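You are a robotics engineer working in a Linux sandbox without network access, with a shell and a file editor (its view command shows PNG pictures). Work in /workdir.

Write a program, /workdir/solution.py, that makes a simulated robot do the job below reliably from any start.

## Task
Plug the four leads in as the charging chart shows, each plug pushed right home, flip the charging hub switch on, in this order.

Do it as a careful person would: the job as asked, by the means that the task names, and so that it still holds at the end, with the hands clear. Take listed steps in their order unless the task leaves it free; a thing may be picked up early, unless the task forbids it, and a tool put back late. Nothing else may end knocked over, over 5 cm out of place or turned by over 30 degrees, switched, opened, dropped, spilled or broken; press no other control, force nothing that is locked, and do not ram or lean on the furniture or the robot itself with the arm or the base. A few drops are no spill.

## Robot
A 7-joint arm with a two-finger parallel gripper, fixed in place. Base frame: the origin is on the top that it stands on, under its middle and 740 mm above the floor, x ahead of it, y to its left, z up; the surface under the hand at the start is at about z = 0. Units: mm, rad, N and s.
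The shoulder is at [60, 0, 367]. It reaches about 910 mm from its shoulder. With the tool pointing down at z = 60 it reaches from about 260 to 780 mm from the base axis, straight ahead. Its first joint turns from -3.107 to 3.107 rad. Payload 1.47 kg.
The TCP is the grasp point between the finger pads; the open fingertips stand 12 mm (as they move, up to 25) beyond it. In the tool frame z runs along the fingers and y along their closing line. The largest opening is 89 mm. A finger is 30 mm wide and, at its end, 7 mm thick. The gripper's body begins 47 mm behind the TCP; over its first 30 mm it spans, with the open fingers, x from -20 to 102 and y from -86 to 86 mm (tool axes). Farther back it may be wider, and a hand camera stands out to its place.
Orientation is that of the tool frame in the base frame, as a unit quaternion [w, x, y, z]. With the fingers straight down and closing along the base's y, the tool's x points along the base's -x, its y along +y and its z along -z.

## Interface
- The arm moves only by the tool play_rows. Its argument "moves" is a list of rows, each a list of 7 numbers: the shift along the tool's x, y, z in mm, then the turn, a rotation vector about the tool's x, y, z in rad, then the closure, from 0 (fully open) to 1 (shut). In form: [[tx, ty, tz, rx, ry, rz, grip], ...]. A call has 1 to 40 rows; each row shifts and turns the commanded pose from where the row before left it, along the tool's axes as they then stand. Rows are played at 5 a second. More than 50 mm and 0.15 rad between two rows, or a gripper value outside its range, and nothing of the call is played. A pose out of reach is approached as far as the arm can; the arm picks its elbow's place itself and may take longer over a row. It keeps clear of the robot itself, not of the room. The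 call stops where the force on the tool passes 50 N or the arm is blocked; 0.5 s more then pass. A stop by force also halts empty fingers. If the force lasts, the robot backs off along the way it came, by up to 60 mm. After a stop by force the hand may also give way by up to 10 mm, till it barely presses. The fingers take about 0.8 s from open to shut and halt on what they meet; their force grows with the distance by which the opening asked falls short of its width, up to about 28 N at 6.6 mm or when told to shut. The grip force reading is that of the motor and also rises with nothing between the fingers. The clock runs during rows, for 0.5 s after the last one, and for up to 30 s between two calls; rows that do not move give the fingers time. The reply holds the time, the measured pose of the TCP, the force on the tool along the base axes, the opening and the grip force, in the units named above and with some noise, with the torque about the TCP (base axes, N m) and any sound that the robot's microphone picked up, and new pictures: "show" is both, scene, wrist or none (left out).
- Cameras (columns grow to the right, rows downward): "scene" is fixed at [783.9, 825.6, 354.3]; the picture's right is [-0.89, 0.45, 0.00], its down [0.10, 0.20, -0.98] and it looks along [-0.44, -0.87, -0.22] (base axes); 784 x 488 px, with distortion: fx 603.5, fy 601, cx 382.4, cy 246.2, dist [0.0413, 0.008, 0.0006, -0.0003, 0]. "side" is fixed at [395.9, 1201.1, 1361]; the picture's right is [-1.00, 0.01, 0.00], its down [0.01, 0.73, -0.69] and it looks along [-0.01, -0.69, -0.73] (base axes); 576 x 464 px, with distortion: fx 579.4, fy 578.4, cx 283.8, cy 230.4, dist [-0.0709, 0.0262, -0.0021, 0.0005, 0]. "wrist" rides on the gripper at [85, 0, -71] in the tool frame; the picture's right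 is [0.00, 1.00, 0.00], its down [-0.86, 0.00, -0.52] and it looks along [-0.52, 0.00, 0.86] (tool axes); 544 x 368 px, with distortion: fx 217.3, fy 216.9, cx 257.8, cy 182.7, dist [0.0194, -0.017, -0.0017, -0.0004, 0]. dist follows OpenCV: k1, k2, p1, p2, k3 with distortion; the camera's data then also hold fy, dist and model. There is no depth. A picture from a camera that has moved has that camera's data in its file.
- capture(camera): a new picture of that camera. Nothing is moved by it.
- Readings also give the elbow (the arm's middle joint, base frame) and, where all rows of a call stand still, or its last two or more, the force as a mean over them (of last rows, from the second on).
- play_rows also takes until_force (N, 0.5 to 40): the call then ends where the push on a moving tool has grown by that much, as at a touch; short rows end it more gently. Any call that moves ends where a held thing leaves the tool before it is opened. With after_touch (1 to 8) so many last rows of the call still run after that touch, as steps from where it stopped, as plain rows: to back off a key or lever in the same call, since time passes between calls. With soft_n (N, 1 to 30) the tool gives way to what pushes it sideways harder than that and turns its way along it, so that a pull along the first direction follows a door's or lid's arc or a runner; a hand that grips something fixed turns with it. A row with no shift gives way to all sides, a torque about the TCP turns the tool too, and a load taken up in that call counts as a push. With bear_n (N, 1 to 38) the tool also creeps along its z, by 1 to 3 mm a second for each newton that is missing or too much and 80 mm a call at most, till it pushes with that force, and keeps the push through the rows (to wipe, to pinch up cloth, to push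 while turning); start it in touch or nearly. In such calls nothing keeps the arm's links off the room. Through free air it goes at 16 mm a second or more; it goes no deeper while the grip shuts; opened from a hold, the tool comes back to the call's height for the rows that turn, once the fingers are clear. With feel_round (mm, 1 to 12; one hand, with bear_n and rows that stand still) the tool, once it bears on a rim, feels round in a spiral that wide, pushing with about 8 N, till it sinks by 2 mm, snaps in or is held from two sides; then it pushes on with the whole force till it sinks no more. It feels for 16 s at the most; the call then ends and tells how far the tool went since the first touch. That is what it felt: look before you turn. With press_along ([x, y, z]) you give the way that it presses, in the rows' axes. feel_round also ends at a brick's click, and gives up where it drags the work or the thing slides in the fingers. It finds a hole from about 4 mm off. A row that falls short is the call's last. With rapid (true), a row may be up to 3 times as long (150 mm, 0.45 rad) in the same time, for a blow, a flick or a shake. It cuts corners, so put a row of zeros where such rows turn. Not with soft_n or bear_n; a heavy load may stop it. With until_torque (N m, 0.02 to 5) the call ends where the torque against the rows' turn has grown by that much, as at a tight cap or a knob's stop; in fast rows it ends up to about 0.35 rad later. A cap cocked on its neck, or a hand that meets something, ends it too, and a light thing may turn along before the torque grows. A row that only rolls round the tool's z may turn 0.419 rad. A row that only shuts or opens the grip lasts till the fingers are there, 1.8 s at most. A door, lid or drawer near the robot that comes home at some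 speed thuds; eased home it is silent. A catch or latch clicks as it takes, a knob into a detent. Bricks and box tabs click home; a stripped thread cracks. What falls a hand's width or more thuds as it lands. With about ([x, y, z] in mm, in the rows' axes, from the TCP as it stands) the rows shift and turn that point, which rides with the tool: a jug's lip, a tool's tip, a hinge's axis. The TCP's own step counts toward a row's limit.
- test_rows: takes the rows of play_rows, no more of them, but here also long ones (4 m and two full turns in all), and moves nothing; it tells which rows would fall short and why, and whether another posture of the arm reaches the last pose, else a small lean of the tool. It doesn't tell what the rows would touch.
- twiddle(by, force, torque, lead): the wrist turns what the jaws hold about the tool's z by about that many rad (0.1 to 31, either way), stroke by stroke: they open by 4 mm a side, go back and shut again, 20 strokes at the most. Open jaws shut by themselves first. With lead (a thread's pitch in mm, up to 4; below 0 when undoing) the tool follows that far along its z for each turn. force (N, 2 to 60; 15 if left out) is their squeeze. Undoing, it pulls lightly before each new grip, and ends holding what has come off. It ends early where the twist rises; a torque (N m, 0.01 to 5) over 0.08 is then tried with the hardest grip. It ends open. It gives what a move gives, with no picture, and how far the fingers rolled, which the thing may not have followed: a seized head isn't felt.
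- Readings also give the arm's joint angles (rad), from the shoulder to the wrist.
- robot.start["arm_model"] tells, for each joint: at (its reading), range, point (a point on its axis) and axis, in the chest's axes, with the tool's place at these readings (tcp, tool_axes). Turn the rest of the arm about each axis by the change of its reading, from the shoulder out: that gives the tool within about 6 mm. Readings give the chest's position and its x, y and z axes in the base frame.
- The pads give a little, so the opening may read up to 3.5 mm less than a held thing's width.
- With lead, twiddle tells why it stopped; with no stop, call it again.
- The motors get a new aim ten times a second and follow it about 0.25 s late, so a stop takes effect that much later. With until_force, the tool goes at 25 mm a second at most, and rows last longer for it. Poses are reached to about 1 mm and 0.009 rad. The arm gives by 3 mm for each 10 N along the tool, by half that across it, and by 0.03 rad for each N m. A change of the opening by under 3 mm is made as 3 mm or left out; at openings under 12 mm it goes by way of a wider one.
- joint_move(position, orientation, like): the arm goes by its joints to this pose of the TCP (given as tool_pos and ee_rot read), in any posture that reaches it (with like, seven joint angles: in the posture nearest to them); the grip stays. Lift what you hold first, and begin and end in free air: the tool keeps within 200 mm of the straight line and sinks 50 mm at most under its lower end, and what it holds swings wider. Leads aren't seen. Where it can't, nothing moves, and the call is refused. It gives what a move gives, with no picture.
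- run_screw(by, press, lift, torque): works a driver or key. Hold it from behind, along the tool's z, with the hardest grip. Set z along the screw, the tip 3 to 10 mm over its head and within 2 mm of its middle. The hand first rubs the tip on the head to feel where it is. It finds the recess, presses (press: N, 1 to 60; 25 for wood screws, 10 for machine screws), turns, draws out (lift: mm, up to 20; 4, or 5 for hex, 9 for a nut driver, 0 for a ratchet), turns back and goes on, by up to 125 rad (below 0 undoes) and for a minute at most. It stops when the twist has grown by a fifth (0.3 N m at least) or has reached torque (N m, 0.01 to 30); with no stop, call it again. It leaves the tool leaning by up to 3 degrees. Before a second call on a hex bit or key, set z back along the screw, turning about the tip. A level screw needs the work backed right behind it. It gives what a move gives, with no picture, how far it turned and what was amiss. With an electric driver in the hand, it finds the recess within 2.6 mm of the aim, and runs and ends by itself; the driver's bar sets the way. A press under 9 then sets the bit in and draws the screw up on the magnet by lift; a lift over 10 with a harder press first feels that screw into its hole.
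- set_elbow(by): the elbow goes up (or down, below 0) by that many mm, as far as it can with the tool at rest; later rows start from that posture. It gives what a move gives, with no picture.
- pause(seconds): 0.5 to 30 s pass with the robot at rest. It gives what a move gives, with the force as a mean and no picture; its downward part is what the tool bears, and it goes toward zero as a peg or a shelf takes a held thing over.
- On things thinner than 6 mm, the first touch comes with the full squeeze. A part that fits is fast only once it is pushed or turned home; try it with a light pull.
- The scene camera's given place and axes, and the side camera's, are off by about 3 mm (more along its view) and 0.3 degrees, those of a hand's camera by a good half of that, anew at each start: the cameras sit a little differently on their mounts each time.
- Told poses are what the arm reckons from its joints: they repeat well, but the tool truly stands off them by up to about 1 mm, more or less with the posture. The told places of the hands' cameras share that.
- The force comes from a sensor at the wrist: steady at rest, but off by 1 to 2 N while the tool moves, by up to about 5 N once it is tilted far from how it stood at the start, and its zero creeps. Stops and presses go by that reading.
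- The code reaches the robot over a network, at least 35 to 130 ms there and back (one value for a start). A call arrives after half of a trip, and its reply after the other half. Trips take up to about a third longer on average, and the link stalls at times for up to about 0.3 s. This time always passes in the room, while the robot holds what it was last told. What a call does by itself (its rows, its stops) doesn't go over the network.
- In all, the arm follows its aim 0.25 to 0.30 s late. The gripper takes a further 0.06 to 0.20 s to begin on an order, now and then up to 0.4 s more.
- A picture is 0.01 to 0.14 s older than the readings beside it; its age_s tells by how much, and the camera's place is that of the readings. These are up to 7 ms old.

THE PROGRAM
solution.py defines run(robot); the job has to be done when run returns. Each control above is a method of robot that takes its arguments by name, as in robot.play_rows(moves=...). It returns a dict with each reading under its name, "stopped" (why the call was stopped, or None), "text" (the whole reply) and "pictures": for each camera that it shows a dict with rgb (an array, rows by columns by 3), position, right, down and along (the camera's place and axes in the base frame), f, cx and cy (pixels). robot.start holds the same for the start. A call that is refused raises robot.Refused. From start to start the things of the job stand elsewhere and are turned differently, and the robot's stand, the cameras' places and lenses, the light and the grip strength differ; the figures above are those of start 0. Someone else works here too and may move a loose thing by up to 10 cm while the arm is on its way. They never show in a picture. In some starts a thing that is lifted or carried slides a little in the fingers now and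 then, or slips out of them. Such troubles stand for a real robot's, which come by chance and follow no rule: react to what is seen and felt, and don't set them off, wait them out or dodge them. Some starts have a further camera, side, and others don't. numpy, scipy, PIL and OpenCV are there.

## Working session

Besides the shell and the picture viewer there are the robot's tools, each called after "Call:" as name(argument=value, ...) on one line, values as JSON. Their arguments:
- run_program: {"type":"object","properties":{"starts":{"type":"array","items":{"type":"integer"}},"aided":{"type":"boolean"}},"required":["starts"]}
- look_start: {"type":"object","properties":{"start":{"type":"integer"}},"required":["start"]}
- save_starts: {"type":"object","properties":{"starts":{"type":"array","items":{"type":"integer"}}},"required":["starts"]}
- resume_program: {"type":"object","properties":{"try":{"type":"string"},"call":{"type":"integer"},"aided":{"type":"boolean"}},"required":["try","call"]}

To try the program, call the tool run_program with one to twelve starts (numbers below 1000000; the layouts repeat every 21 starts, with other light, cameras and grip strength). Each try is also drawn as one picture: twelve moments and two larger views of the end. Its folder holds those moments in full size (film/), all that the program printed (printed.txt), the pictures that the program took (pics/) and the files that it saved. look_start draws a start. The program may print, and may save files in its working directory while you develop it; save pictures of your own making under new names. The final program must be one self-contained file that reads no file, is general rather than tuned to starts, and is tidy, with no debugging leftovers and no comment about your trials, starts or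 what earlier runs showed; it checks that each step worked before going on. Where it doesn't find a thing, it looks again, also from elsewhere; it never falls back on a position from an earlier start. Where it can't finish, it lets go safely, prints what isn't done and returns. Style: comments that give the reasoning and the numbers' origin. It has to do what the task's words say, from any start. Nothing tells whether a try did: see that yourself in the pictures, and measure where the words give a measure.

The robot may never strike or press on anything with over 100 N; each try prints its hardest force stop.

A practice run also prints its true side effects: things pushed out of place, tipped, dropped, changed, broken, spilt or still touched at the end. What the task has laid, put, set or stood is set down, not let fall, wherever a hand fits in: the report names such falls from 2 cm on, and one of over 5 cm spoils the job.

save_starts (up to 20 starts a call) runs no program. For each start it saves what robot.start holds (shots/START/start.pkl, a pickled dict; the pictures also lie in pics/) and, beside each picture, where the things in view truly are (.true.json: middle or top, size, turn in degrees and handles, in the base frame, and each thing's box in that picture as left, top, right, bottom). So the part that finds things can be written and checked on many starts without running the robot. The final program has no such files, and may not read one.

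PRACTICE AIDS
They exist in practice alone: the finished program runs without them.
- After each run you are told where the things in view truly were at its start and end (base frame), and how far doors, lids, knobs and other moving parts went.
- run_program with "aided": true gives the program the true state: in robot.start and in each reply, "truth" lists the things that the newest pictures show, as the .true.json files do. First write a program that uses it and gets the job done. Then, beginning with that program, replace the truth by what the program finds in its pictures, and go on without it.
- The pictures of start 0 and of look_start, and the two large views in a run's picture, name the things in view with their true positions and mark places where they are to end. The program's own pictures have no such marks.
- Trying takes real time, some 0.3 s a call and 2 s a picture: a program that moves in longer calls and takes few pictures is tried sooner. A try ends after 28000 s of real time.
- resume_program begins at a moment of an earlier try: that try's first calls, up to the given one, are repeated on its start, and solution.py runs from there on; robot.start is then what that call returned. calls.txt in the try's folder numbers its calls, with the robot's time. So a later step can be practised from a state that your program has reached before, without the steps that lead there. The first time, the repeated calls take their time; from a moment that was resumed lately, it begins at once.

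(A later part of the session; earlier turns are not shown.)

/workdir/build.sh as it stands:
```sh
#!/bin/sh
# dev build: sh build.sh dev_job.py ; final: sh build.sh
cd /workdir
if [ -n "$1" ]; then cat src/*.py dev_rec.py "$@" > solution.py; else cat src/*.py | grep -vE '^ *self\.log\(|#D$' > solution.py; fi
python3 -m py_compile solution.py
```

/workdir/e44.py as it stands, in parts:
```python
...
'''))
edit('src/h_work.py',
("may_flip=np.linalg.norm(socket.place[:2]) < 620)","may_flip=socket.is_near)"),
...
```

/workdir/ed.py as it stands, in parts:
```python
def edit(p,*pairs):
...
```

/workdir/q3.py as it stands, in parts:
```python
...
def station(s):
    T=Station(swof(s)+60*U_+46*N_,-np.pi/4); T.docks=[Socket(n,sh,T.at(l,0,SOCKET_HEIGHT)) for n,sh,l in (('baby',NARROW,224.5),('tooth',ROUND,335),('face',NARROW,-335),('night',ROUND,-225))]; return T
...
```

```bash
cd /workdir; sh build.sh; python3 unused.py; awk 'length>124' solution.py; grep -n "self.log\|#D" solution.py; wc -l solution.py; grep -n "    def push(" -A95 solution.py; grep -n "    def finish(" -A52 solution.py; cp -r src src_045; cp solution.py solution_045.py
```

```text
attrs set()
globals set()
undefined set()
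1905 solution.py
1551:    def push(self, limit, play, give_up):
1552-        """Pushes inward in small steps till the snap or the limit, then eases off; yields to side loads by up to play.
1553-
1554-        A plug that is 4 degrees off jams, and the stretched arm sags and twists by as much: each step makes that good."""
1555-        arm, inward, rest = self.arm, self.station.inward, self.arm.force
1556-        across = self.station.axes[[0, 2]]
1557-        # The arm gives by 0.3 mm for each newton at 500 from its shoulder, and by the lever's square elsewhere.
1558-        gain = 0.2 * min(np.linalg.norm((arm.place - arm.kinematics.points[1])[:2]) / 500, 1.1) ** 2
1559-        first, first_axes, aim_axes = arm.place, arm.axes, arm.aim_axes
1560-        arm.shift(22 * inward, step=2, until_force=4)
1561-        for _ in range(22):
1562-            force, stray = arm.force - rest, across @ (arm.place - first)
1563-            push = -force @ inward
1564-            if arm.heard("snap") or push > limit or give_up(push):
1565-                break
1566-            give = np.clip(gain * across @ force, -play - stray, play - stray)
1567-            arm.move([(arm.aim + 2.5 * inward + np.clip(give, -1.0, 1.0) @ across,
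1568-                       arm.aim_axes @ turn(0.7 * turn_between(arm.axes, first_axes)))])
1569-        arm.move([(arm.place, aim_axes)], step=8)
1570-        for _ in range(8):      # a push that is left over would throw the hand forward as the fingers open
1571-            if (rest - arm.force) @ inward < 5:
1572-                break
1573-            arm.shift(-4 * inward)
1574-
1575-    def enter(self, socket, held, roll, out):
1576-        """Gets the tip into its socket, trying round it where it meets the face, and pushes as the grip allows.
1577-
1578-        Gives the tool's pose for taking the plug again."""
1579-        arm, station = self.arm, self.station
1580-        # The stiff arm near its base has to yield to the socket; the stretched one does, and has to be kept in line.
1581-        limit, plays = (GRIP_PUSH, (3.0, 3.0)) if socket.is_near else (FAR_PUSH, (1.5, 0.3))
1582-
1583-        def depth():
1584-            return (held.front(arm) - socket.place) @ station.inward + held.shape.tip
1585-
1586-        def stuck(push):    # a tip that has entered goes on by 2 mm or more as the push grows to 11 N
1587-            depths.append(depth())
1588-            return depths[-1] > held.shape.tip + 3 or (push > 11 and not entered())
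1589-
1590-        def entered():
1591-            return arm.heard("snap") or depths[-1] > min(depths[0] + 1.3, 2.5)
1592-
1593-        for left, up in SEARCH:
1594-            self.settle(self.before(socket, held, min(out, 6), left, up, roll))
1595-            arm.sounds, depths = "", []
1596-            self.push(limit, plays[0], stuck)
1597-            if entered():
1598-                if not arm.heard("snap"):   # easing off has freed the side loads that jam a plug
1599-                    self.push(limit + 2, plays[1], stuck)
1600-                # The hand may have slid along the plug, so its own place counts only near the reckoned one.
1601-                place, axes = self.before(socket, held, -held.shape.tip, left, up, roll)
1602-                place = place + np.clip(station.axes @ (arm.place - place), -1.5, 1.5) @ station.axes
1603-                return place - 2 * station.inward + 3 * axes[:, 2], axes
1604-        self.settle(self.before(socket, held, out, roll=roll))
1605-        raise Trouble("the tip did not find its socket")
1606-
1607-    def push_from_behind(self, socket):
1608-        """Pushes a plug that sticks in its socket by its shoulders, with the fingers either side of the cable."""
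1609-        arm, station = self.arm, self.station
1610-        behind = socket.place + self.table * UP - (socket.shape.tip + BODY + 5 + FINGER_HALF) * station.inward
1611-        arm.grip(socket.shape.width + 9)
1612-        for roll, lean in itertools.product(self.rolls(socket.place, ROLLS), (0.06, LEAN, -0.08)):
1613-            axes = tool_frame(station.yaw, lean, roll)
1614-            place = behind - (finger_reach(0) - 7.5) * axes[:, 2]
1615-            if np.linalg.norm(place - arm.place) > 55:
1616-                try:
1617-                    self.travel(place + 55 * UP, axes)
1618-                except Trouble:
1619-                    continue
1620-            if arm.reaches([(place - 3 * station.inward, axes), (place + 40 * station.inward, axes)]):
1621-                break
1622-        else:
1623-            raise Trouble("no room behind the plug")
1624-        arm.move([(place, axes)], until_force=6)
1625-        self.settle((place, axes))
1626-        arm.grip(7.0)       # the strain relief is 7 thick at the body
1627-        arm.sounds = ""
1628-        arm.shift(22 * station.inward, step=2, until_force=3)
1629-        arm.move([(arm.place - station.inward, axes)])
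1630-        arm.grip(0.0)       # fingers that are not shut hard get prised open by the shoulders
1631-        if arm.gap > 9.5:
1632-            raise Trouble("the fingers did not get behind the plug")
1633-        self.push(FULL_PUSH, 0.0, lambda push: arm.gap > 9.5 or station.local(arm.place)[1] < BODY + FINGER_HALF - 6)
1634-
1635-    def check_hold(self, held):
1636-        """Makes sure that the plug sits in the fingers as it did; gives the picture."""
1637-        arm = self.arm
1638-        for again in range(3):
1639-            if again:       # what lies behind the plug may have misled the last picture
1640-                step = 8 * UP - 30 * self.station.inward
1641-                is_clear = self.clearance([(arm.aim + step, arm.aim_axes)]) > 4
1642-                arm.shift(step if is_clear else 10 * UP, until_force=PULL_LIMIT)
1643-            view = self.look()
1644-            slide = held.slide(view)
1645-            # A plug that sits well shows its ends within 4 pixels of these offsets, whatever the light.
1646-            if np.abs(slide - [-0.7, -1.3]).max() < 5 and arm.gap > held.shape.width - 3:
1721:    def finish(self, socket, snapped=False):
1722-        """Pushes a plug that sticks in its socket right home, unless it has snapped in already, and leaves it."""
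1723-        try:
1724-            if not snapped:
1725-                socket.pushes += 1
1726-                self.push_from_behind(socket)
1727-            if socket.latched and not self.arm.heard("snap"):
1728-                # It only looked short: the row's ends may stand 3 nearer than they were seen from afar.
1729-                socket.place = socket.place - 1.5 * self.station.inward
1730-            socket.home = socket.latched = socket.latched or self.arm.heard("snap")
1731-        finally:
1732-            self.let_go(socket.shape.width + 9)
1733-            self.arm.sounds = ""
1734-
1735-    def take_again(self, socket, spare):
1736-        """Shuts the fingers on a plug in its socket. They come the way that it came, which the arm is known to manage."""
1737-        arm = self.arm
1738-        self.travel(*socket.way[0], joints=socket.posture)
1739-        arm.grip(socket.shape.width + 2 * spare)
1740-        if arm.move(socket.way[1:], until_force=PULL_LIMIT):
1741-            arm.grip(0.0)
1742-            if abs(arm.gap - socket.shape.width) < 3:
1743-                return
1744-        self.let_go(socket.shape.width + 2 * spare)
1745-        raise Trouble("the fingers did not get round the plug")
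1746-
1747-    def square_up(self, socket):
1748-        """Straightens a plug that sits askew between the pads, and presses it against its seat once more."""
1749-        socket.squarings += 1
1750-        self.take_again(socket, 10.0)
1751-        self.push(12.0, 0.0, lambda push: False)
1752-        self.let_go(socket.shape.width + 9)
1753-
1754-    def take_out(self, socket, held, overview):
1755-        """Draws a plug that has jammed short of home out again, and lays it down to be taken afresh."""
1756-        arm = self.arm
1757-        socket.jams += 1
1758-        self.take_again(socket, 4.5)
1759-        rest, stretch = arm.force, 12 if socket.is_near else 40     # what the arm gives under a pull of 25 N
1760-        arm.shift(-(socket.shape.tip + stretch) * self.station.inward, step=2)
1761-        # If the pull lasts or the plug slides out of the fingers, it has latched unheard.
1762-        socket.filled = socket.latched = (arm.force - rest) @ self.station.inward > 8 or arm.gap < socket.shape.width - 3
1763-        if socket.filled:
1764-            arm.move([(arm.place, arm.aim_axes)], step=8)
1765-            return self.let_go(socket.shape.width + 9)
1766-        self.put_back(socket, held, overview)
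1767-
1768-    # ---- the whole job
1769-
1770-    def check(self, sockets):
1771-        """Looks down on plugs that should be in, and notes those that are out or not right home."""
1772-        for group in ([s for s in sockets if s in self.station.ports],
1773-                      [s for s in sockets if self.station.local(s.place)[0] > HUB_HALF],
```

```bash
cd /workdir; python3 - <<'E'
from ed import edit
edit('src/h_work.py',
("""                return place - 2 * station.inward + 3 * axes[:, 2], axes
""","""                return place - 2 * station.inward + 3 * axes[:, 2], axes    # off the face, and deeper for a sure hold
"""))
E
sh build.sh; awk 'length>124' solution.py; rm -r src_045; cp -r src src_045; cp solution.py solution_045.py
```

```text
(no output)
```

Call:
run_program(starts=[141,142,143,144,145,146,147,148,149,150,151,180])

```text
start 141: the program ran to its end; ended at 731 s after 540 calls; force stops 0; side effects: none; picture: runs/045_start141/film.png
truly, at the start (base frame, mm): teal lead middle [672.0, 291.0, 2.0]; teal wide plug middle [560.0, 225.0, 5.0], turned 131.0 degrees; teal round plug middle [589.0, 191.0, 6.0], turned 131.0 degrees; orange lead middle [374.0, 87.0, 2.0]; orange wide plug middle [455.0, 183.0, 5.0], turned -42.0 degrees; orange narrow plug middle [487.0, 153.0, 5.0], turned -42.0 degrees; purple lead middle [597.0, 338.0, 2.0]; purple wide plug middle [478.0, 286.0, 5.0], turned 124.0 degrees; purple round plug middle [502.0, 249.0, 6.0], turned 124.0 degrees; red lead middle [321.0, -11.0, 2.0]; red wide plug middle [422.0, 71.0, 5.0], turned -61.0 degrees; red narrow plug middle [443.0, 32.0, 5.0], turned -61.0 degrees; charging hub switch middle [522.0, -41.0, 56.0], turned to -0.0 degrees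 (shut 0.0, open 20.0)
truly, at the end (base frame, mm): teal lead middle [578.0, 239.0, 15.0]; teal wide plug middle [535.0, 59.0, 30.0], turned -135.0 degrees; teal round plug middle [757.0, 282.0, 30.0], turned -134.0 degrees; orange lead middle [577.0, 214.0, 10.0]; orange wide plug middle [563.0, 88.0, 30.0], turned -136.0 degrees; orange narrow plug middle [678.0, 207.0, 30.0], turned -136.0 degrees; purple lead middle [337.0, 31.0, 21.0]; purple wide plug middle [478.0, 3.0, 30.0], turned -135.0 degrees; purple round plug middle [362.0, -114.0, 30.0], turned 46.0 degrees; red lead middle [328.0, -13.0, 13.0]; red wide plug middle [507.0, 31.0, 30.0], turned -135.0 degrees; red narrow plug middle [283.0, -191.0, 30.0], turned -135.0 degrees; charging hub switch middle [522.0, -41.0, 56.0], turned to 20.0 degrees (shut 0.0, open 20.0); charging chart middle [694.0, -130.0, 133.0], turned -134.0 degrees
truly, parts that move: charging hub switch turns from 0 (shut) to 20 (open) degrees: -0 at the start, -0 to 20 on the way, 20 at the end

start 142: the program ran to its end; ended at 762 s after 546 calls; force stops 0; side effects: none; picture: runs/045_start142/film.png
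truly, at the start (base frame, mm): teal lead middle [720.0, 281.0, 2.0]; teal wide plug middle [612.0, 208.0, 5.0], turned 134.0 degrees; teal round plug middle [642.0, 176.0, 6.0], turned 134.0 degrees; orange lead middle [220.0, -63.0, 2.0]; orange wide plug middle [260.0, 61.0, 5.0], turned -28.0 degrees; orange narrow plug middle [299.0, 40.0, 5.0], turned -28.0 degrees; purple lead middle [509.0, 346.0, 2.0]; purple wide plug middle [409.0, 263.0, 5.0], turned 140.0 degrees; purple round plug middle [442.0, 234.0, 6.0], turned 140.0 degrees; red lead middle [378.0, -22.0, 2.0]; red wide plug middle [407.0, 105.0, 5.0], turned -22.0 degrees; red narrow plug middle [447.0, 87.0, 5.0], turned -22.0 degrees; charging hub switch middle [522.0, -41.0, 56.0], turned to -0.0 degrees (shut 0.0, open 20.0); charging chart middle [657.0, -174.0, 133.0], turned -136.0 degrees
truly, at the end (base frame, mm): teal lead middle [605.0, 228.0, 16.0]; teal wide plug middle [535.0, 59.0, 30.0], turned -135.0 degrees; teal round plug middle [757.0, 282.0, 30.0], turned -136.0 degrees; orange lead middle [534.0, 226.0, 22.0]; orange wide plug middle [563.0, 88.0, 30.0], turned -134.0 degrees; orange narrow plug middle [679.0, 205.0, 30.0], turned 45.0 degrees; purple lead middle [355.0, -69.0, 14.0]; purple wide plug middle [478.0, 3.0, 30.0], turned -135.0 degrees; purple round plug middle [362.0, -114.0, 29.0], turned -135.0 degrees; red lead middle [327.0, -14.0, 13.0]; red wide plug middle [507.0, 31.0, 30.0], turned -135.0 degrees; red narrow plug middle [283.0, -191.0, 30.0], turned -135.0 degrees; charging hub switch middle [522.0, -41.0, 56.0], turned to 20.0 degrees (shut 0.0, open 20.0); charging chart middle [657.0, -174.0, 133.0], turned -136.0 degrees
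truly, parts that move: charging hub switch turns from 0 (shut) to 20 (open) degrees: -0 at the start, -0 to 20 on the way, 20 at the end

start 143: the program ran to its end; ended at 890 s after 662 calls; force stops 0; side effects: none; picture: runs/045_start143/film.png
truly, at the start (base frame, mm): teal lead middle [574.0, 291.0, 4.0]; teal wide plug middle [491.0, 183.0, 5.0], turned 149.0 degrees; teal round plug middle [542.0, 171.0, 6.0], turned 150.0 degrees; orange lead middle [218.0, -11.0, 2.0]; orange wide plug middle [276.0, 105.0, 5.0], turned -36.0 degrees; orange narrow plug middle [311.0, 79.0, 5.0], turned -36.0 degrees; purple lead middle [559.0, 285.0, 3.0]; purple wide plug middle [436.0, 250.0, 5.0], turned 123.0 degrees; purple round plug middle [452.0, 205.0, 6.0], turned 115.0 degrees; red lead middle [251.0, -120.0, 2.0]; red wide plug middle [344.0, -28.0, 5.0], turned -55.0 degrees; red narrow plug middle [368.0, -65.0, 5.0], turned -55.0 degrees; charging hub switch middle [522.0, -41.0, 56.0], turned to -0.0 degrees (shut 0.0, open 20.0)
truly, at the end (base frame, mm): teal lead middle [585.0, 244.0, 15.0]; teal wide plug middle [535.0, 61.0, 30.0], turned -139.0 degrees; teal round plug middle [758.0, 282.0, 30.0], turned -134.0 degrees; orange lead middle [641.0, 212.0, 16.0]; orange wide plug middle [563.0, 88.0, 30.0], turned -137.0 degrees; orange narrow plug middle [679.0, 205.0, 30.0], turned -135.0 degrees; purple lead middle [339.0, 8.0, 14.0]; purple wide plug middle [478.0, 2.0, 30.0], turned -133.0 degrees; purple round plug middle [362.0, -114.0, 29.0], turned -136.0 degrees; red lead middle [328.0, -13.0, 12.0]; red wide plug middle [507.0, 31.0, 30.0], turned -135.0 degrees; red narrow plug middle [283.0, -191.0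, 30.0], turned -136.0 degrees; charging hub switch middle [522.0, -41.0, 56.0], turned to 20.0 degrees (shut 0.0, open 20.0); charging chart middle [728.0, -95.0, 133.0], turned -133.0 degrees
truly, parts that move: charging hub switch turns from 0 (shut) to 20 (open) degrees: -0 at the start, -0 to 20 on the way, 20 at the end

start 144: the program ran to its end; ended at 707 s after 551 calls; force stops 0; side effects: none; picture: runs/045_start144/film.png
truly, at the start (base frame, mm): teal lead middle [594.0, 157.0, 2.0]; teal wide plug middle [473.0, 108.0, 5.0], turned 121.0 degrees; teal round plug middle [496.0, 70.0, 6.0], turned 121.0 degrees; orange lead middle [278.0, -7.0, 3.0]; orange wide plug middle [302.0, 119.0, 5.0], turned -20.0 degrees; orange narrow plug middle [344.0, 106.0, 5.0], turned -23.0 degrees; purple lead middle [501.0, 299.0, 2.0]; purple wide plug middle [388.0, 234.0, 5.0], turned 130.0 degrees; purple round plug middle [416.0, 200.0, 6.0], turned 130.0 degrees; red lead middle [319.0, -35.0, 3.0]; red wide plug middle [405.0, 68.0, 5.0], turned -41.0 degrees; red narrow plug middle [424.0, 30.0, 5.0], turned -47.0 degrees; charging hub switch middle [522.0, -41.0, 56.0], turned to -0.0 degrees (shut 0.0, open 20.0)
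truly, at the end (base frame, mm): teal lead middle [580.0, 238.0, 13.0]; teal wide plug middle [535.0, 59.0, 30.0], turned -135.0 degrees; teal round plug middle [758.0, 282.0, 30.0], turned -134.0 degrees; orange lead middle [543.0, 222.0, 14.0]; orange wide plug middle [563.0, 88.0, 29.0], turned -136.0 degrees; orange narrow plug middle [679.0, 205.0, 30.0], turned -135.0 degrees; purple lead middle [344.0, 23.0, 13.0]; purple wide plug middle [478.0, 2.0, 30.0], turned -135.0 degrees; purple round plug middle [362.0, -114.0, 29.0], turned -135.0 degrees; red lead middle [326.0, -14.0, 12.0]; red wide plug middle [506.0, 31.0, 30.0], turned -134.0 degrees; red narrow plug middle [284.0, -190.0, 30.0], turned -139.0 degrees; charging hub switch middle [522.0, -41.0, 56.0], turned to 20.0 degrees (shut 0.0, open 20.0); charging chart middle [705.0, -120.0, 133.0], turned -132.0 degrees
truly, parts that move: charging hub switch turns from 0 (shut) to 20 (open) degrees: -0 at the start, -0 to 20 on the way, 20 at the end

start 145: the program ran to its end; ended at 638 s after 452 calls; force stops 0; side effects: none; picture: runs/045_start145/film.png
truly, at the start (base frame, mm): teal lead middle [672.0, 309.0, 2.0]; teal wide plug middle [560.0, 241.0, 5.0], turned 131.0 degrees; teal round plug middle [589.0, 208.0, 6.0], turned 131.0 degrees; orange lead middle [394.0, 52.0, 2.0]; orange wide plug middle [420.0, 180.0, 5.0], turned -21.0 degrees; orange narrow plug middle [460.0, 163.0, 5.0], turned -21.0 degrees; purple lead middle [366.0, 384.0, 2.0]; purple wide plug middle [310.0, 266.0, 5.0], turned 164.0 degrees; purple round plug middle [352.0, 254.0, 6.0], turned 164.0 degrees; red lead middle [273.0, -70.0, 2.0]; red wide plug middle [287.0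, 60.0, 5.0], turned -16.0 degrees; red narrow plug middle [329.0, 47.0, 5.0], turned -16.0 degrees; charging hub switch middle [487.0, -6.0, 56.0], turned to -0.0 degrees (shut 0.0, open 20.0)
truly, at the end (base frame, mm): teal lead middle [543.0, 273.0, 13.0]; teal wide plug middle [500.0, 95.0, 30.0], turned -135.0 degrees; teal round plug middle [721.0, 318.0, 31.0], turned -135.0 degrees; orange lead middle [507.0, 255.0, 16.0]; orange wide plug middle [528.0, 123.0, 30.0], turned -135.0 degrees; orange narrow plug middle [643.0, 240.0, 31.0], turned -135.0 degrees; purple lead middle [308.0, 58.0, 14.0]; purple wide plug middle [443.0, 38.0, 30.0], turned -135.0 degrees; purple round plug middle [326.0, -79.0, 30.0], turned -135.0 degrees; red lead middle [292.0, 22.0, 13.0]; red wide plug middle [471.0, 66.0, 30.0], turned -135.0 degrees; red narrow plug middle [248.0, -155.0, 29.0], turned -136.0 degrees; charging hub switch middle [486.0, -5.0, 56.0], turned to 20.0 degrees (shut 0.0, open 20.0); charging chart middle [663.0, -104.0, 133.0], turned -136.0 degrees
truly, parts that move: charging hub switch turns from 0 (shut) to 20 (open) degrees: -0 at the start, -0 to 20 on the way, 20 at the end

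start 146: the program ran to its end; ended at 974 s after 746 calls; force stops 0; side effects: none; picture: runs/045_start146/film.png
truly, at the start (base frame, mm): teal lead middle [550.0, 387.0, 2.0]; teal wide plug middle [506.0, 265.0, 5.0], turned 170.0 degrees; teal round plug middle [549.0, 257.0, 6.0], turned 170.0 degrees; orange lead middle [191.0, 167.0, 3.0]; orange wide plug middle [261.0, 276.0, 5.0], turned -42.0 degrees; orange narrow plug middle [292.0, 246.0, 5.0], turned -46.0 degrees; purple lead middle [420.0, 406.0, 2.0]; purple wide plug middle [322.0, 321.0, 5.0], turned 141.0 degrees; purple round plug middle [356.0, 293.0, 6.0], turned 141.0 degrees; red lead middle [255.0, 136.0, 3.0]; red wide plug middle [380.0, 178.0, 5.0], turned -75.0 degrees; red narrow plug middle [382.0, 134.0, 5.0], turned -82.0 degrees; charging hub switch middle [487.0, 65.0, 56.0], turned to -0.0 degrees (shut 0.0, open 20.0)
truly, at the end (base frame, mm): teal lead middle [544.0, 344.0, 13.0]; teal wide plug middle [499.0, 165.0, 30.0], turned -135.0 degrees; teal round plug middle [722.0, 388.0, 30.0], turned -134.0 degrees; orange lead middle [561.0, 287.0, 33.0]; orange wide plug middle [528.0, 194.0, 30.0], turned -137.0 degrees; orange narrow plug middle [643.0, 311.0, 32.0], turned 45.0 degrees; purple lead middle [309.0, 105.0, 17.0]; purple wide plug middle [443.0, 108.0, 30.0], turned -135.0 degrees; purple round plug middle [326.0, -7.0, 30.0], turned -136.0 degrees; red lead middle [524.0, 255.0, 26.0]; red wide plug middle [472.0, 138.0, 30.0], turned -138.0 degrees; red narrow plug middle [457.0, 303.0, 7.0], turned 128.0 degrees; charging hub switch middle [486.0, 65.0, 56.0], turned to 20.0 degrees (shut 0.0, open 20.0); charging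 chart middle [660.0, -23.0, 133.0], turned -135.0 degrees
truly, parts that move: charging hub switch turns from 0 (shut) to 20 (open) degrees: -0 at the start, -0 to 20 on the way, 20 at the end

start 147: the program ran to its end; ended at 819 s after 690 calls; force stops 0; side effects: none; picture: runs/045_start147/film.png
truly, at the start (base frame, mm): teal lead middle [567.0, 221.0, 2.0]; teal wide plug middle [497.0, 111.0, 5.0], turned 157.0 degrees; teal round plug middle [538.0, 94.0, 6.0], turned 157.0 degrees; orange lead middle [209.0, 119.0, 2.0]; orange wide plug middle [327.0, 175.0, 5.0], turned -74.0 degrees; orange narrow plug middle [338.0, 133.0, 5.0], turned -74.0 degrees; purple lead middle [492.0, 293.0, 2.0]; purple wide plug middle [369.0, 250.0, 5.0], turned 119.0 degrees; purple round plug middle [390.0, 211.0, 6.0], turned 119.0 degrees; red lead middle [267.0, -65.0, 2.0]; red wide plug middle [384.0, -8.0, 5.0], turned -74.0 degrees; red narrow plug middle [395.0, -51.0, 5.0], turned -74.0 degrees; charging hub switch middle [522.0, -41.0, 56.0], turned to -0.0 degrees (shut 0.0, open 20.0)
truly, at the end (base frame, mm): teal lead middle [579.0, 238.0, 13.0]; teal wide plug middle [535.0, 59.0, 30.0], turned -135.0 degrees; teal round plug middle [758.0, 282.0, 30.0], turned -134.0 degrees; orange lead middle [518.0, 210.0, 9.0]; orange wide plug middle [563.0, 88.0, 30.0], turned -136.0 degrees; orange narrow plug middle [654.0, 200.0, 5.0], turned -99.0 degrees; purple lead middle [344.0, 22.0, 15.0]; purple wide plug middle [478.0, 3.0, 30.0], turned -135.0 degrees; purple round plug middle [361.0, -113.0, 31.0], turned -135.0 degrees; red lead middle [328.0, -13.0, 13.0]; red wide plug middle [507.0, 31.0, 30.0],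 turned -135.0 degrees; red narrow plug middle [282.0, -190.0, 30.0], turned -136.0 degrees; charging hub switch middle [522.0, -41.0, 56.0], turned to -0.0 degrees (shut 0.0, open 20.0); charging chart middle [687.0, -150.0, 133.0], turned -136.0 degrees
truly, parts that move: charging hub switch turns from 0 (shut) to 20 (open) degrees: -0 at the start, -0 to -0 on the way, -0 at the end
Not done: the plug of the dock of chart row 1, the hub's switch.

start 148: the program ran to its end; ended at 791 s after 579 calls; force stops 0; side effects: none; picture: runs/045_start148/film.png
truly, at the start (base frame, mm): teal lead middle [715.0, 208.0, 2.0]; teal wide plug middle [594.0, 178.0, 5.0], turned 102.0 degrees; teal round plug middle [603.0, 135.0, 6.0], turned 102.0 degrees; orange lead middle [298.0, 31.0, 2.0]; orange wide plug middle [375.0, 136.0, 5.0], turned -46.0 degrees; orange narrow plug middle [405.0, 103.0, 5.0], turned -46.0 degrees; purple lead middle [618.0, 318.0, 2.0]; purple wide plug middle [520.0, 232.0, 5.0], turned 141.0 degrees; purple round plug middle [553.0, 204.0, 6.0], turned 141.0 degrees; red lead middle [384.0, -110.0, 2.0]; red wide plug middle [455.0, -1.0, 5.0], turned -43.0 degrees; red narrow plug middle [486.0, -32.0, 5.0], turned -43.0 degrees; charging hub switch middle [557.0, -76.0, 56.0], turned to -0.0 degrees (shut 0.0, open 20.0); charging chart middle [725.0, -148.0, 133.0], turned -135.0 degrees
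truly, at the end (base frame, mm): teal lead middle [616.0, 202.0, 12.0]; teal wide plug middle [570.0, 24.0, 30.0], turned -136.0 degrees; teal round plug middle [793.0, 246.0, 30.0], turned -134.0 degrees; orange lead middle [604.0, 181.0, 12.0]; orange wide plug middle [598.0, 52.0, 30.0], turned -135.0 degrees; orange narrow plug middle [714.0, 170.0, 30.0], turned -135.0 degrees; purple lead middle [379.0, -15.0, 14.0]; purple wide plug middle [514.0, -33.0, 30.0], turned -135.0 degrees; purple round plug middle [397.0, -149.0, 30.0], turned -136.0 degrees; red lead middle [362.0, -49.0, 13.0]; red wide plug middle [542.0, -4.0, 30.0], turned -135.0 degrees; red narrow plug middle [318.0, -226.0, 30.0], turned -136.0 degrees; charging hub switch middle [557.0, -76.0, 56.0], turned to 20.0 degrees (shut 0.0, open 20.0); charging chart middle [725.0, -148.0, 133.0], turned -135.0 degrees
truly, parts that move: charging hub switch turns from 0 (shut) to 20 (open) degrees: -0 at the start, -0 to 20 on the way, 20 at the end

start 149: the program ran to its end; ended at 674 s after 508 calls; force stops 0; side effects: none; picture: runs/045_start149/film.png
truly, at the start (base frame, mm): teal lead middle [664.0, 332.0, 2.0]; teal wide plug middle [594.0, 222.0, 5.0], turned 157.0 degrees; teal round plug middle [635.0, 205.0, 6.0], turned 157.0 degrees; orange lead middle [231.0, 27.0, 2.0]; orange wide plug middle [309.0, 131.0, 5.0], turned -47.0 degrees; orange narrow plug middle [338.0, 98.0, 5.0], turned -47.0 degrees; purple lead middle [574.0, 360.0, 2.0]; purple wide plug middle [461.0, 295.0, 5.0], turned 130.0 degrees; purple round plug middle [489.0, 261.0, 6.0], turned 130.0 degrees; red lead middle [361.0, -53.0, 2.0]; red wide plug middle [415.0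, 66.0, 5.0], turned -34.0 degrees; red narrow plug middle [451.0, 40.0, 5.0], turned -34.0 degrees; charging hub switch middle [557.0, -6.0, 56.0], turned to -0.0 degrees (shut 0.0, open 20.0)
truly, at the end (base frame, mm): teal lead middle [615.0, 275.0, 13.0]; teal wide plug middle [571.0, 96.0, 30.0], turned -139.0 degrees; teal round plug middle [793.0, 317.0, 29.0], turned -135.0 degrees; orange lead middle [568.0, 262.0, 19.0]; orange wide plug middle [599.0, 123.0, 30.0], turned -136.0 degrees; orange narrow plug middle [714.0, 240.0, 30.0], turned 45.0 degrees; purple lead middle [379.0, 54.0, 16.0]; purple wide plug middle [514.0, 38.0, 30.0], turned -135.0 degrees; purple round plug middle [397.0, -79.0, 30.0], turned -135.0 degrees; red lead middle [362.0, 22.0, 13.0]; red wide plug middle [542.0, 66.0, 30.0], turned -134.0 degrees; red narrow plug middle [319.0, -155.0, 30.0], turned -136.0 degrees; charging hub switch middle [557.0, -6.0, 56.0], turned to 20.0 degrees (shut 0.0, open 20.0); charging chart middle [779.0, -30.0, 133.0], turned -133.0 degrees
truly, parts that move: charging hub switch turns from 0 (shut) to 20 (open) degrees: -0 at the start, -0 to 20 on the way, 20 at the end

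start 150: the program ran to its end; ended at 724 s after 538 calls; force stops 0; side effects: none; picture: runs/045_start150/film.png
truly, at the start (base frame, mm): teal lead middle [566.0, 268.0, 2.0]; teal wide plug middle [477.0, 173.0, 5.0], turned 147.0 degrees; teal round plug middle [514.0, 149.0, 6.0], turned 147.0 degrees; orange lead middle [241.0, -10.0, 2.0]; orange wide plug middle [297.0, 107.0, 5.0], turned -35.0 degrees; orange narrow plug middle [333.0, 80.0, 5.0], turned -35.0 degrees; purple lead middle [430.0, 322.0, 2.0]; purple wide plug middle [339.0, 229.0, 5.0], turned 145.0 degrees; purple round plug middle [375.0, 204.0, 6.0], turned 145.0 degrees; red lead middle [318.0, -137.0, 2.0]; red wide plug middle [369.0, -23.0, 5.0], turned -22.0 degrees; red narrow plug middle [409.0, -41.0, 5.0], turned -22.0 degrees; charging hub switch middle [522.0, -41.0, 56.0], turned to -0.0 degrees (shut 0.0, open 20.0); brush head box middle [320.0, -546.0, 55.0], turned -147.0 degrees; charging chart middle [717.0, -86.0, 133.0], turned -134.0 degrees
truly, at the end (base frame, mm): teal lead middle [579.0, 238.0, 13.0]; teal wide plug middle [535.0, 60.0, 30.0], turned -136.0 degrees; teal round plug middle [757.0, 282.0, 30.0], turned -135.0 degrees; orange lead middle [637.0, 212.0, 14.0]; orange wide plug middle [563.0, 88.0, 30.0], turned -137.0 degrees; orange narrow plug middle [679.0, 205.0, 30.0], turned -135.0 degrees; purple lead middle [343.0, 23.0, 15.0]; purple wide plug middle [478.0, 2.0, 30.0], turned -134.0 degrees; purple round plug middle [362.0, -114.0, 30.0], turned -135.0 degrees; red lead middle [330.0, -9.0, 14.0]; red wide plug middle [506.0, 31.0, 30.0], turned -134.0 degrees; red narrow plug middle [283.0, -190.0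, 29.0], turned 44.0 degrees; charging hub switch middle [522.0, -41.0, 56.0], turned to 20.0 degrees (shut 0.0, open 20.0); charging chart middle [717.0, -86.0, 133.0], turned -134.0 degrees
truly, parts that move: charging hub switch turns from 0 (shut) to 20 (open) degrees: -0 at the start, -0 to 20 on the way, 20 at the end

start 151: the program ran to its end; ended at 779 s after 611 calls; force stops 0; side effects: none; picture: runs/045_start151/film.png
truly, at the start (base frame, mm): teal lead middle [682.0, 324.0, 2.0]; teal wide plug middle [558.0, 303.0, 5.0], turned 100.0 degrees; teal round plug middle [566.0, 260.0, 6.0], turned 100.0 degrees; orange lead middle [221.0, 166.0, 2.0]; orange wide plug middle [342.0, 213.0, 5.0], turned -79.0 degrees; orange narrow plug middle [350.0, 169.0, 5.0], turned -79.0 degrees; purple lead middle [553.0, 423.0, 2.0]; purple wide plug middle [451.0, 342.0, 5.0], turned 138.0 degrees; purple round plug middle [484.0, 313.0, 6.0], turned 138.0 degrees; red lead middle [307.0, 27.0, 2.0]; red wide plug middle [409.0, 109.0, 5.0], turned -61.0 degrees; red narrow plug middle [429.0, 70.0, 5.0], turned -61.0 degrees; charging hub switch middle [557.0, 65.0, 56.0], turned to -0.0 degrees (shut 0.0, open 20.0); charging chart middle [704.0, -42.0, 133.0], turned -136.0 degrees; brush head box middle [355.0, -440.0, 55.0], turned -147.0 degrees
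truly, at the end (base frame, mm): teal lead middle [615.0, 343.0, 12.0]; teal wide plug middle [570.0, 165.0, 30.0], turned -136.0 degrees; teal round plug middle [793.0, 388.0, 30.0], turned -134.0 degrees; orange lead middle [564.0, 327.0, 20.0]; orange wide plug middle [598.0, 194.0, 31.0], turned 45.0 degrees; orange narrow plug middle [714.0, 311.0, 30.0], turned -134.0 degrees; purple lead middle [379.0, 129.0, 14.0]; purple wide plug middle [513.0, 109.0, 30.0], turned -134.0 degrees; purple round plug middle [397.0, -8.0, 30.0], turned -136.0 degrees; red lead middle [364.0, 96.0, 13.0]; red wide plug middle [542.0, 137.0, 30.0], turned -135.0 degrees; red narrow plug middle [319.0, -83.0, 30.0], turned -139.0 degrees; charging hub switch middle [557.0, 65.0, 56.0], turned to 20.0 degrees (shut 0.0, open 20.0); charging chart middle [704.0, -42.0, 133.0], turned -136.0 degrees
truly, parts that move: charging hub switch turns from 0 (shut) to 20 (open) degrees: -0 at the start, -0 to 20 on the way, 20 at the end

start 180: the program ran to its end; ended at 534 s after 433 calls; force stops 0; side effects: none; picture: runs/045_start180/film.png
truly, at the start (base frame, mm): teal lead middle [585.0, 421.0, 2.0]; teal wide plug middle [505.0, 318.0, 5.0], turned 152.0 degrees; teal round plug middle [543.0, 297.0, 6.0], turned 152.0 degrees; orange lead middle [277.0, 222.0, 2.0]; orange wide plug middle [348.0, 331.0, 5.0], turned -43.0 degrees; orange narrow plug middle [380.0, 300.0, 5.0], turned -43.0 degrees; purple lead middle [512.0, 516.0, 2.0]; purple wide plug middle [426.0, 418.0, 5.0], turned 148.0 degrees; purple round plug middle [463.0, 395.0, 6.0], turned 148.0 degrees; red lead middle [299.0, 115.0, 2.0]; red wide plug middle [385.0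, 213.0, 5.0], turned -51.0 degrees; red narrow plug middle [412.0, 179.0, 5.0], turned -51.0 degrees; charging hub switch middle [522.0, 100.0, 56.0], turned to -0.0 degrees (shut 0.0, open 20.0); charging chart middle [679.0, 17.0, 133.0], turned -136.0 degrees; brush head box middle [320.0, -404.0, 55.0], turned -147.0 degrees
truly, at the end (base frame, mm): teal lead middle [580.0, 379.0, 12.0]; teal wide plug middle [535.0, 201.0, 30.0], turned -136.0 degrees; teal round plug middle [758.0, 423.0, 30.0], turned -134.0 degrees; orange lead middle [571.0, 361.0, 20.0]; orange wide plug middle [563.0, 229.0, 30.0], turned -135.0 degrees; orange narrow plug middle [679.0, 347.0, 30.0], turned -135.0 degrees; purple lead middle [341.0, 149.0, 14.0]; purple wide plug middle [478.0, 144.0, 30.0], turned -135.0 degrees; purple round plug middle [362.0, 27.0, 31.0], turned -135.0 degrees; red lead middle [328.0, 128.0, 12.0]; red wide plug middle [507.0, 172.0, 30.0], turned -135.0 degrees; red narrow plug middle [283.0, -49.0, 29.0], turned -136.0 degrees; charging hub switch middle [522.0, 101.0, 56.0], turned to 20.0 degrees (shut 0.0, open 20.0); charging chart middle [679.0, 17.0, 133.0], turned -136.0 degrees
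truly, parts that move: charging hub switch turns from 0 (shut) to 20 (open) degrees: -0 at the start, -0 to 20 on the way, 20 at the end
```

```bash
cd /workdir; ls; wc -l src/*.py solution.py
```

```text
__pycache__
ask.py
build.sh
c1.py
cg.sh
dev_job.py
dev_rec.py
dev_res.py
dl.py
e40.py
e41.py
e42.py
e43.py
e44.py
ed.py
en.py
k1.py
k2.py
kin.py
lib0.py
lp.pkl
m1.py
m2.py
m3.py
m33.py
m36.py
m4.py
m44.py
m5.py
m6.py
m7.py
mkres.py
mont.py
mv.py
p1.py
p10.py
p11.py
p12.py
p13.py
p2.py
p3.py
p4.py
p5.py
p6.py
p7.py
p8.py
p9.py
pics
q1.py
q2.py
q3.py
q4.py
q5.py
q6.py
q7.py
q8.py
runs
seg.sh
sh.py
sh2.py
sh3.py
shots
showlog.py
solution.py
solution_033.py
solution_036.py
solution_045.py
src
src_012
src_017
src_020
src_021
src_030
src_032
src_033
src_036
src_045
st1.py
st2.py
st3.py
st4.py
st5.py
start0
sum.sh
sv.py
t1.py
t2.py
t3.py
t4.py
t_ask.py
t_fc.py
t_lp.py
t_os.py
unused.py
v
v1.py
x1.py
x10.py
x11.py
x12.py
x13.py
x14.py
x15.py
x16.py
x2.py
x3.py
x4.py
x5.py
x6.py
x7.py
x8.py
x9.py
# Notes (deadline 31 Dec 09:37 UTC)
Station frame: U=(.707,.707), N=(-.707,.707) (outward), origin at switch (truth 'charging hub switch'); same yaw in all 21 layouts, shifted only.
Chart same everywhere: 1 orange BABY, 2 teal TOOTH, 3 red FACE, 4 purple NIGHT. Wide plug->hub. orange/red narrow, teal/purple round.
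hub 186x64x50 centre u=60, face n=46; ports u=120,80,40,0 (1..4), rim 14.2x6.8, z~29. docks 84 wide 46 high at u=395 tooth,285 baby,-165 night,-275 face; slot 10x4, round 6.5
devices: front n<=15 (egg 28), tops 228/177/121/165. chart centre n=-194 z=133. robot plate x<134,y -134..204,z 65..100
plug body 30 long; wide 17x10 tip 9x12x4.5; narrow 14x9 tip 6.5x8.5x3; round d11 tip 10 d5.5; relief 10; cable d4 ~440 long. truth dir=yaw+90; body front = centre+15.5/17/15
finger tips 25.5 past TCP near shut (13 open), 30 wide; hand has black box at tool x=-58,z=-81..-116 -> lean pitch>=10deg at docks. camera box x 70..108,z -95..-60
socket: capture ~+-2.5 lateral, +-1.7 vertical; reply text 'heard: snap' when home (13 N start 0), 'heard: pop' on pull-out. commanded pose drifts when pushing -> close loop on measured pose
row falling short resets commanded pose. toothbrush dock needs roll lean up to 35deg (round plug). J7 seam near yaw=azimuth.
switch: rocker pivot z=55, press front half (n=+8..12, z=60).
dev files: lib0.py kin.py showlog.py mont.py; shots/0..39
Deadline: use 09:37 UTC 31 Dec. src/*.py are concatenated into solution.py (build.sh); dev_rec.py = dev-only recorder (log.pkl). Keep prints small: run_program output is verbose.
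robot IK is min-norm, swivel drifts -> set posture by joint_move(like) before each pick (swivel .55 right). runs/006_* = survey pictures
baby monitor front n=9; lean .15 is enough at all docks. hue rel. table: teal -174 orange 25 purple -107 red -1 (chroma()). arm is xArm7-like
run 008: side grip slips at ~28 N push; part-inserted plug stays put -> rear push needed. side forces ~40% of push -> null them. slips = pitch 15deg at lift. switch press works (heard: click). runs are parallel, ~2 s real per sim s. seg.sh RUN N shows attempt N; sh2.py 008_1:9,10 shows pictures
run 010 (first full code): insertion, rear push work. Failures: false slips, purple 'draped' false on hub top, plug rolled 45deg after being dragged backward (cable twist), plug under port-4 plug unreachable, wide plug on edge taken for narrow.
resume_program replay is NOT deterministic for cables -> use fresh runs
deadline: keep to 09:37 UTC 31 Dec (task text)
   127 src/a_head.py
   204 src/b_arm.py
   241 src/c_plugs.py
    85 src/d_room.py
   228 src/e_sight.py
    78 src/f_hand.py
   297 src/g_job.py
   667 src/h_work.py
    14 src/i_run.py
  1905 solution.py
  3846 total
```

```bash
cd /workdir; ls runs | tail -30; ls runs/045_start146 runs/045_start146/film; ls runs/045_start146/pics | wc -l; cat runs/045_start146/printed.txt; cat runs/045_start147/printed.txt
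```

```text
037_start117
037_start131
037_start138
037_start159
038_start117
039_start117
040_start117
041_start117
042_start117
043_start117
044_start117
044_start126
044_start128
044_start130
044_start133
044_start135
044_start138
044_start140
045_start141
045_start142
045_start143
045_start144
045_start145
045_start146
045_start147
045_start148
045_start149
045_start150
045_start151
045_start180
runs/045_start146:
calls.txt
film
film.png
pics
printed.txt
solution.py

runs/045_start146/film:
00_0s.png
01_35s.png
02_70s.png
03_113s.png
04_163s.png
05_233s.png
06_327s.png
07_452s.png
08_620s.png
09_735s.png
10_862s.png
11_974s.png
234
Not done: the plug of the dock of chart row 1, the hub's switch.
```

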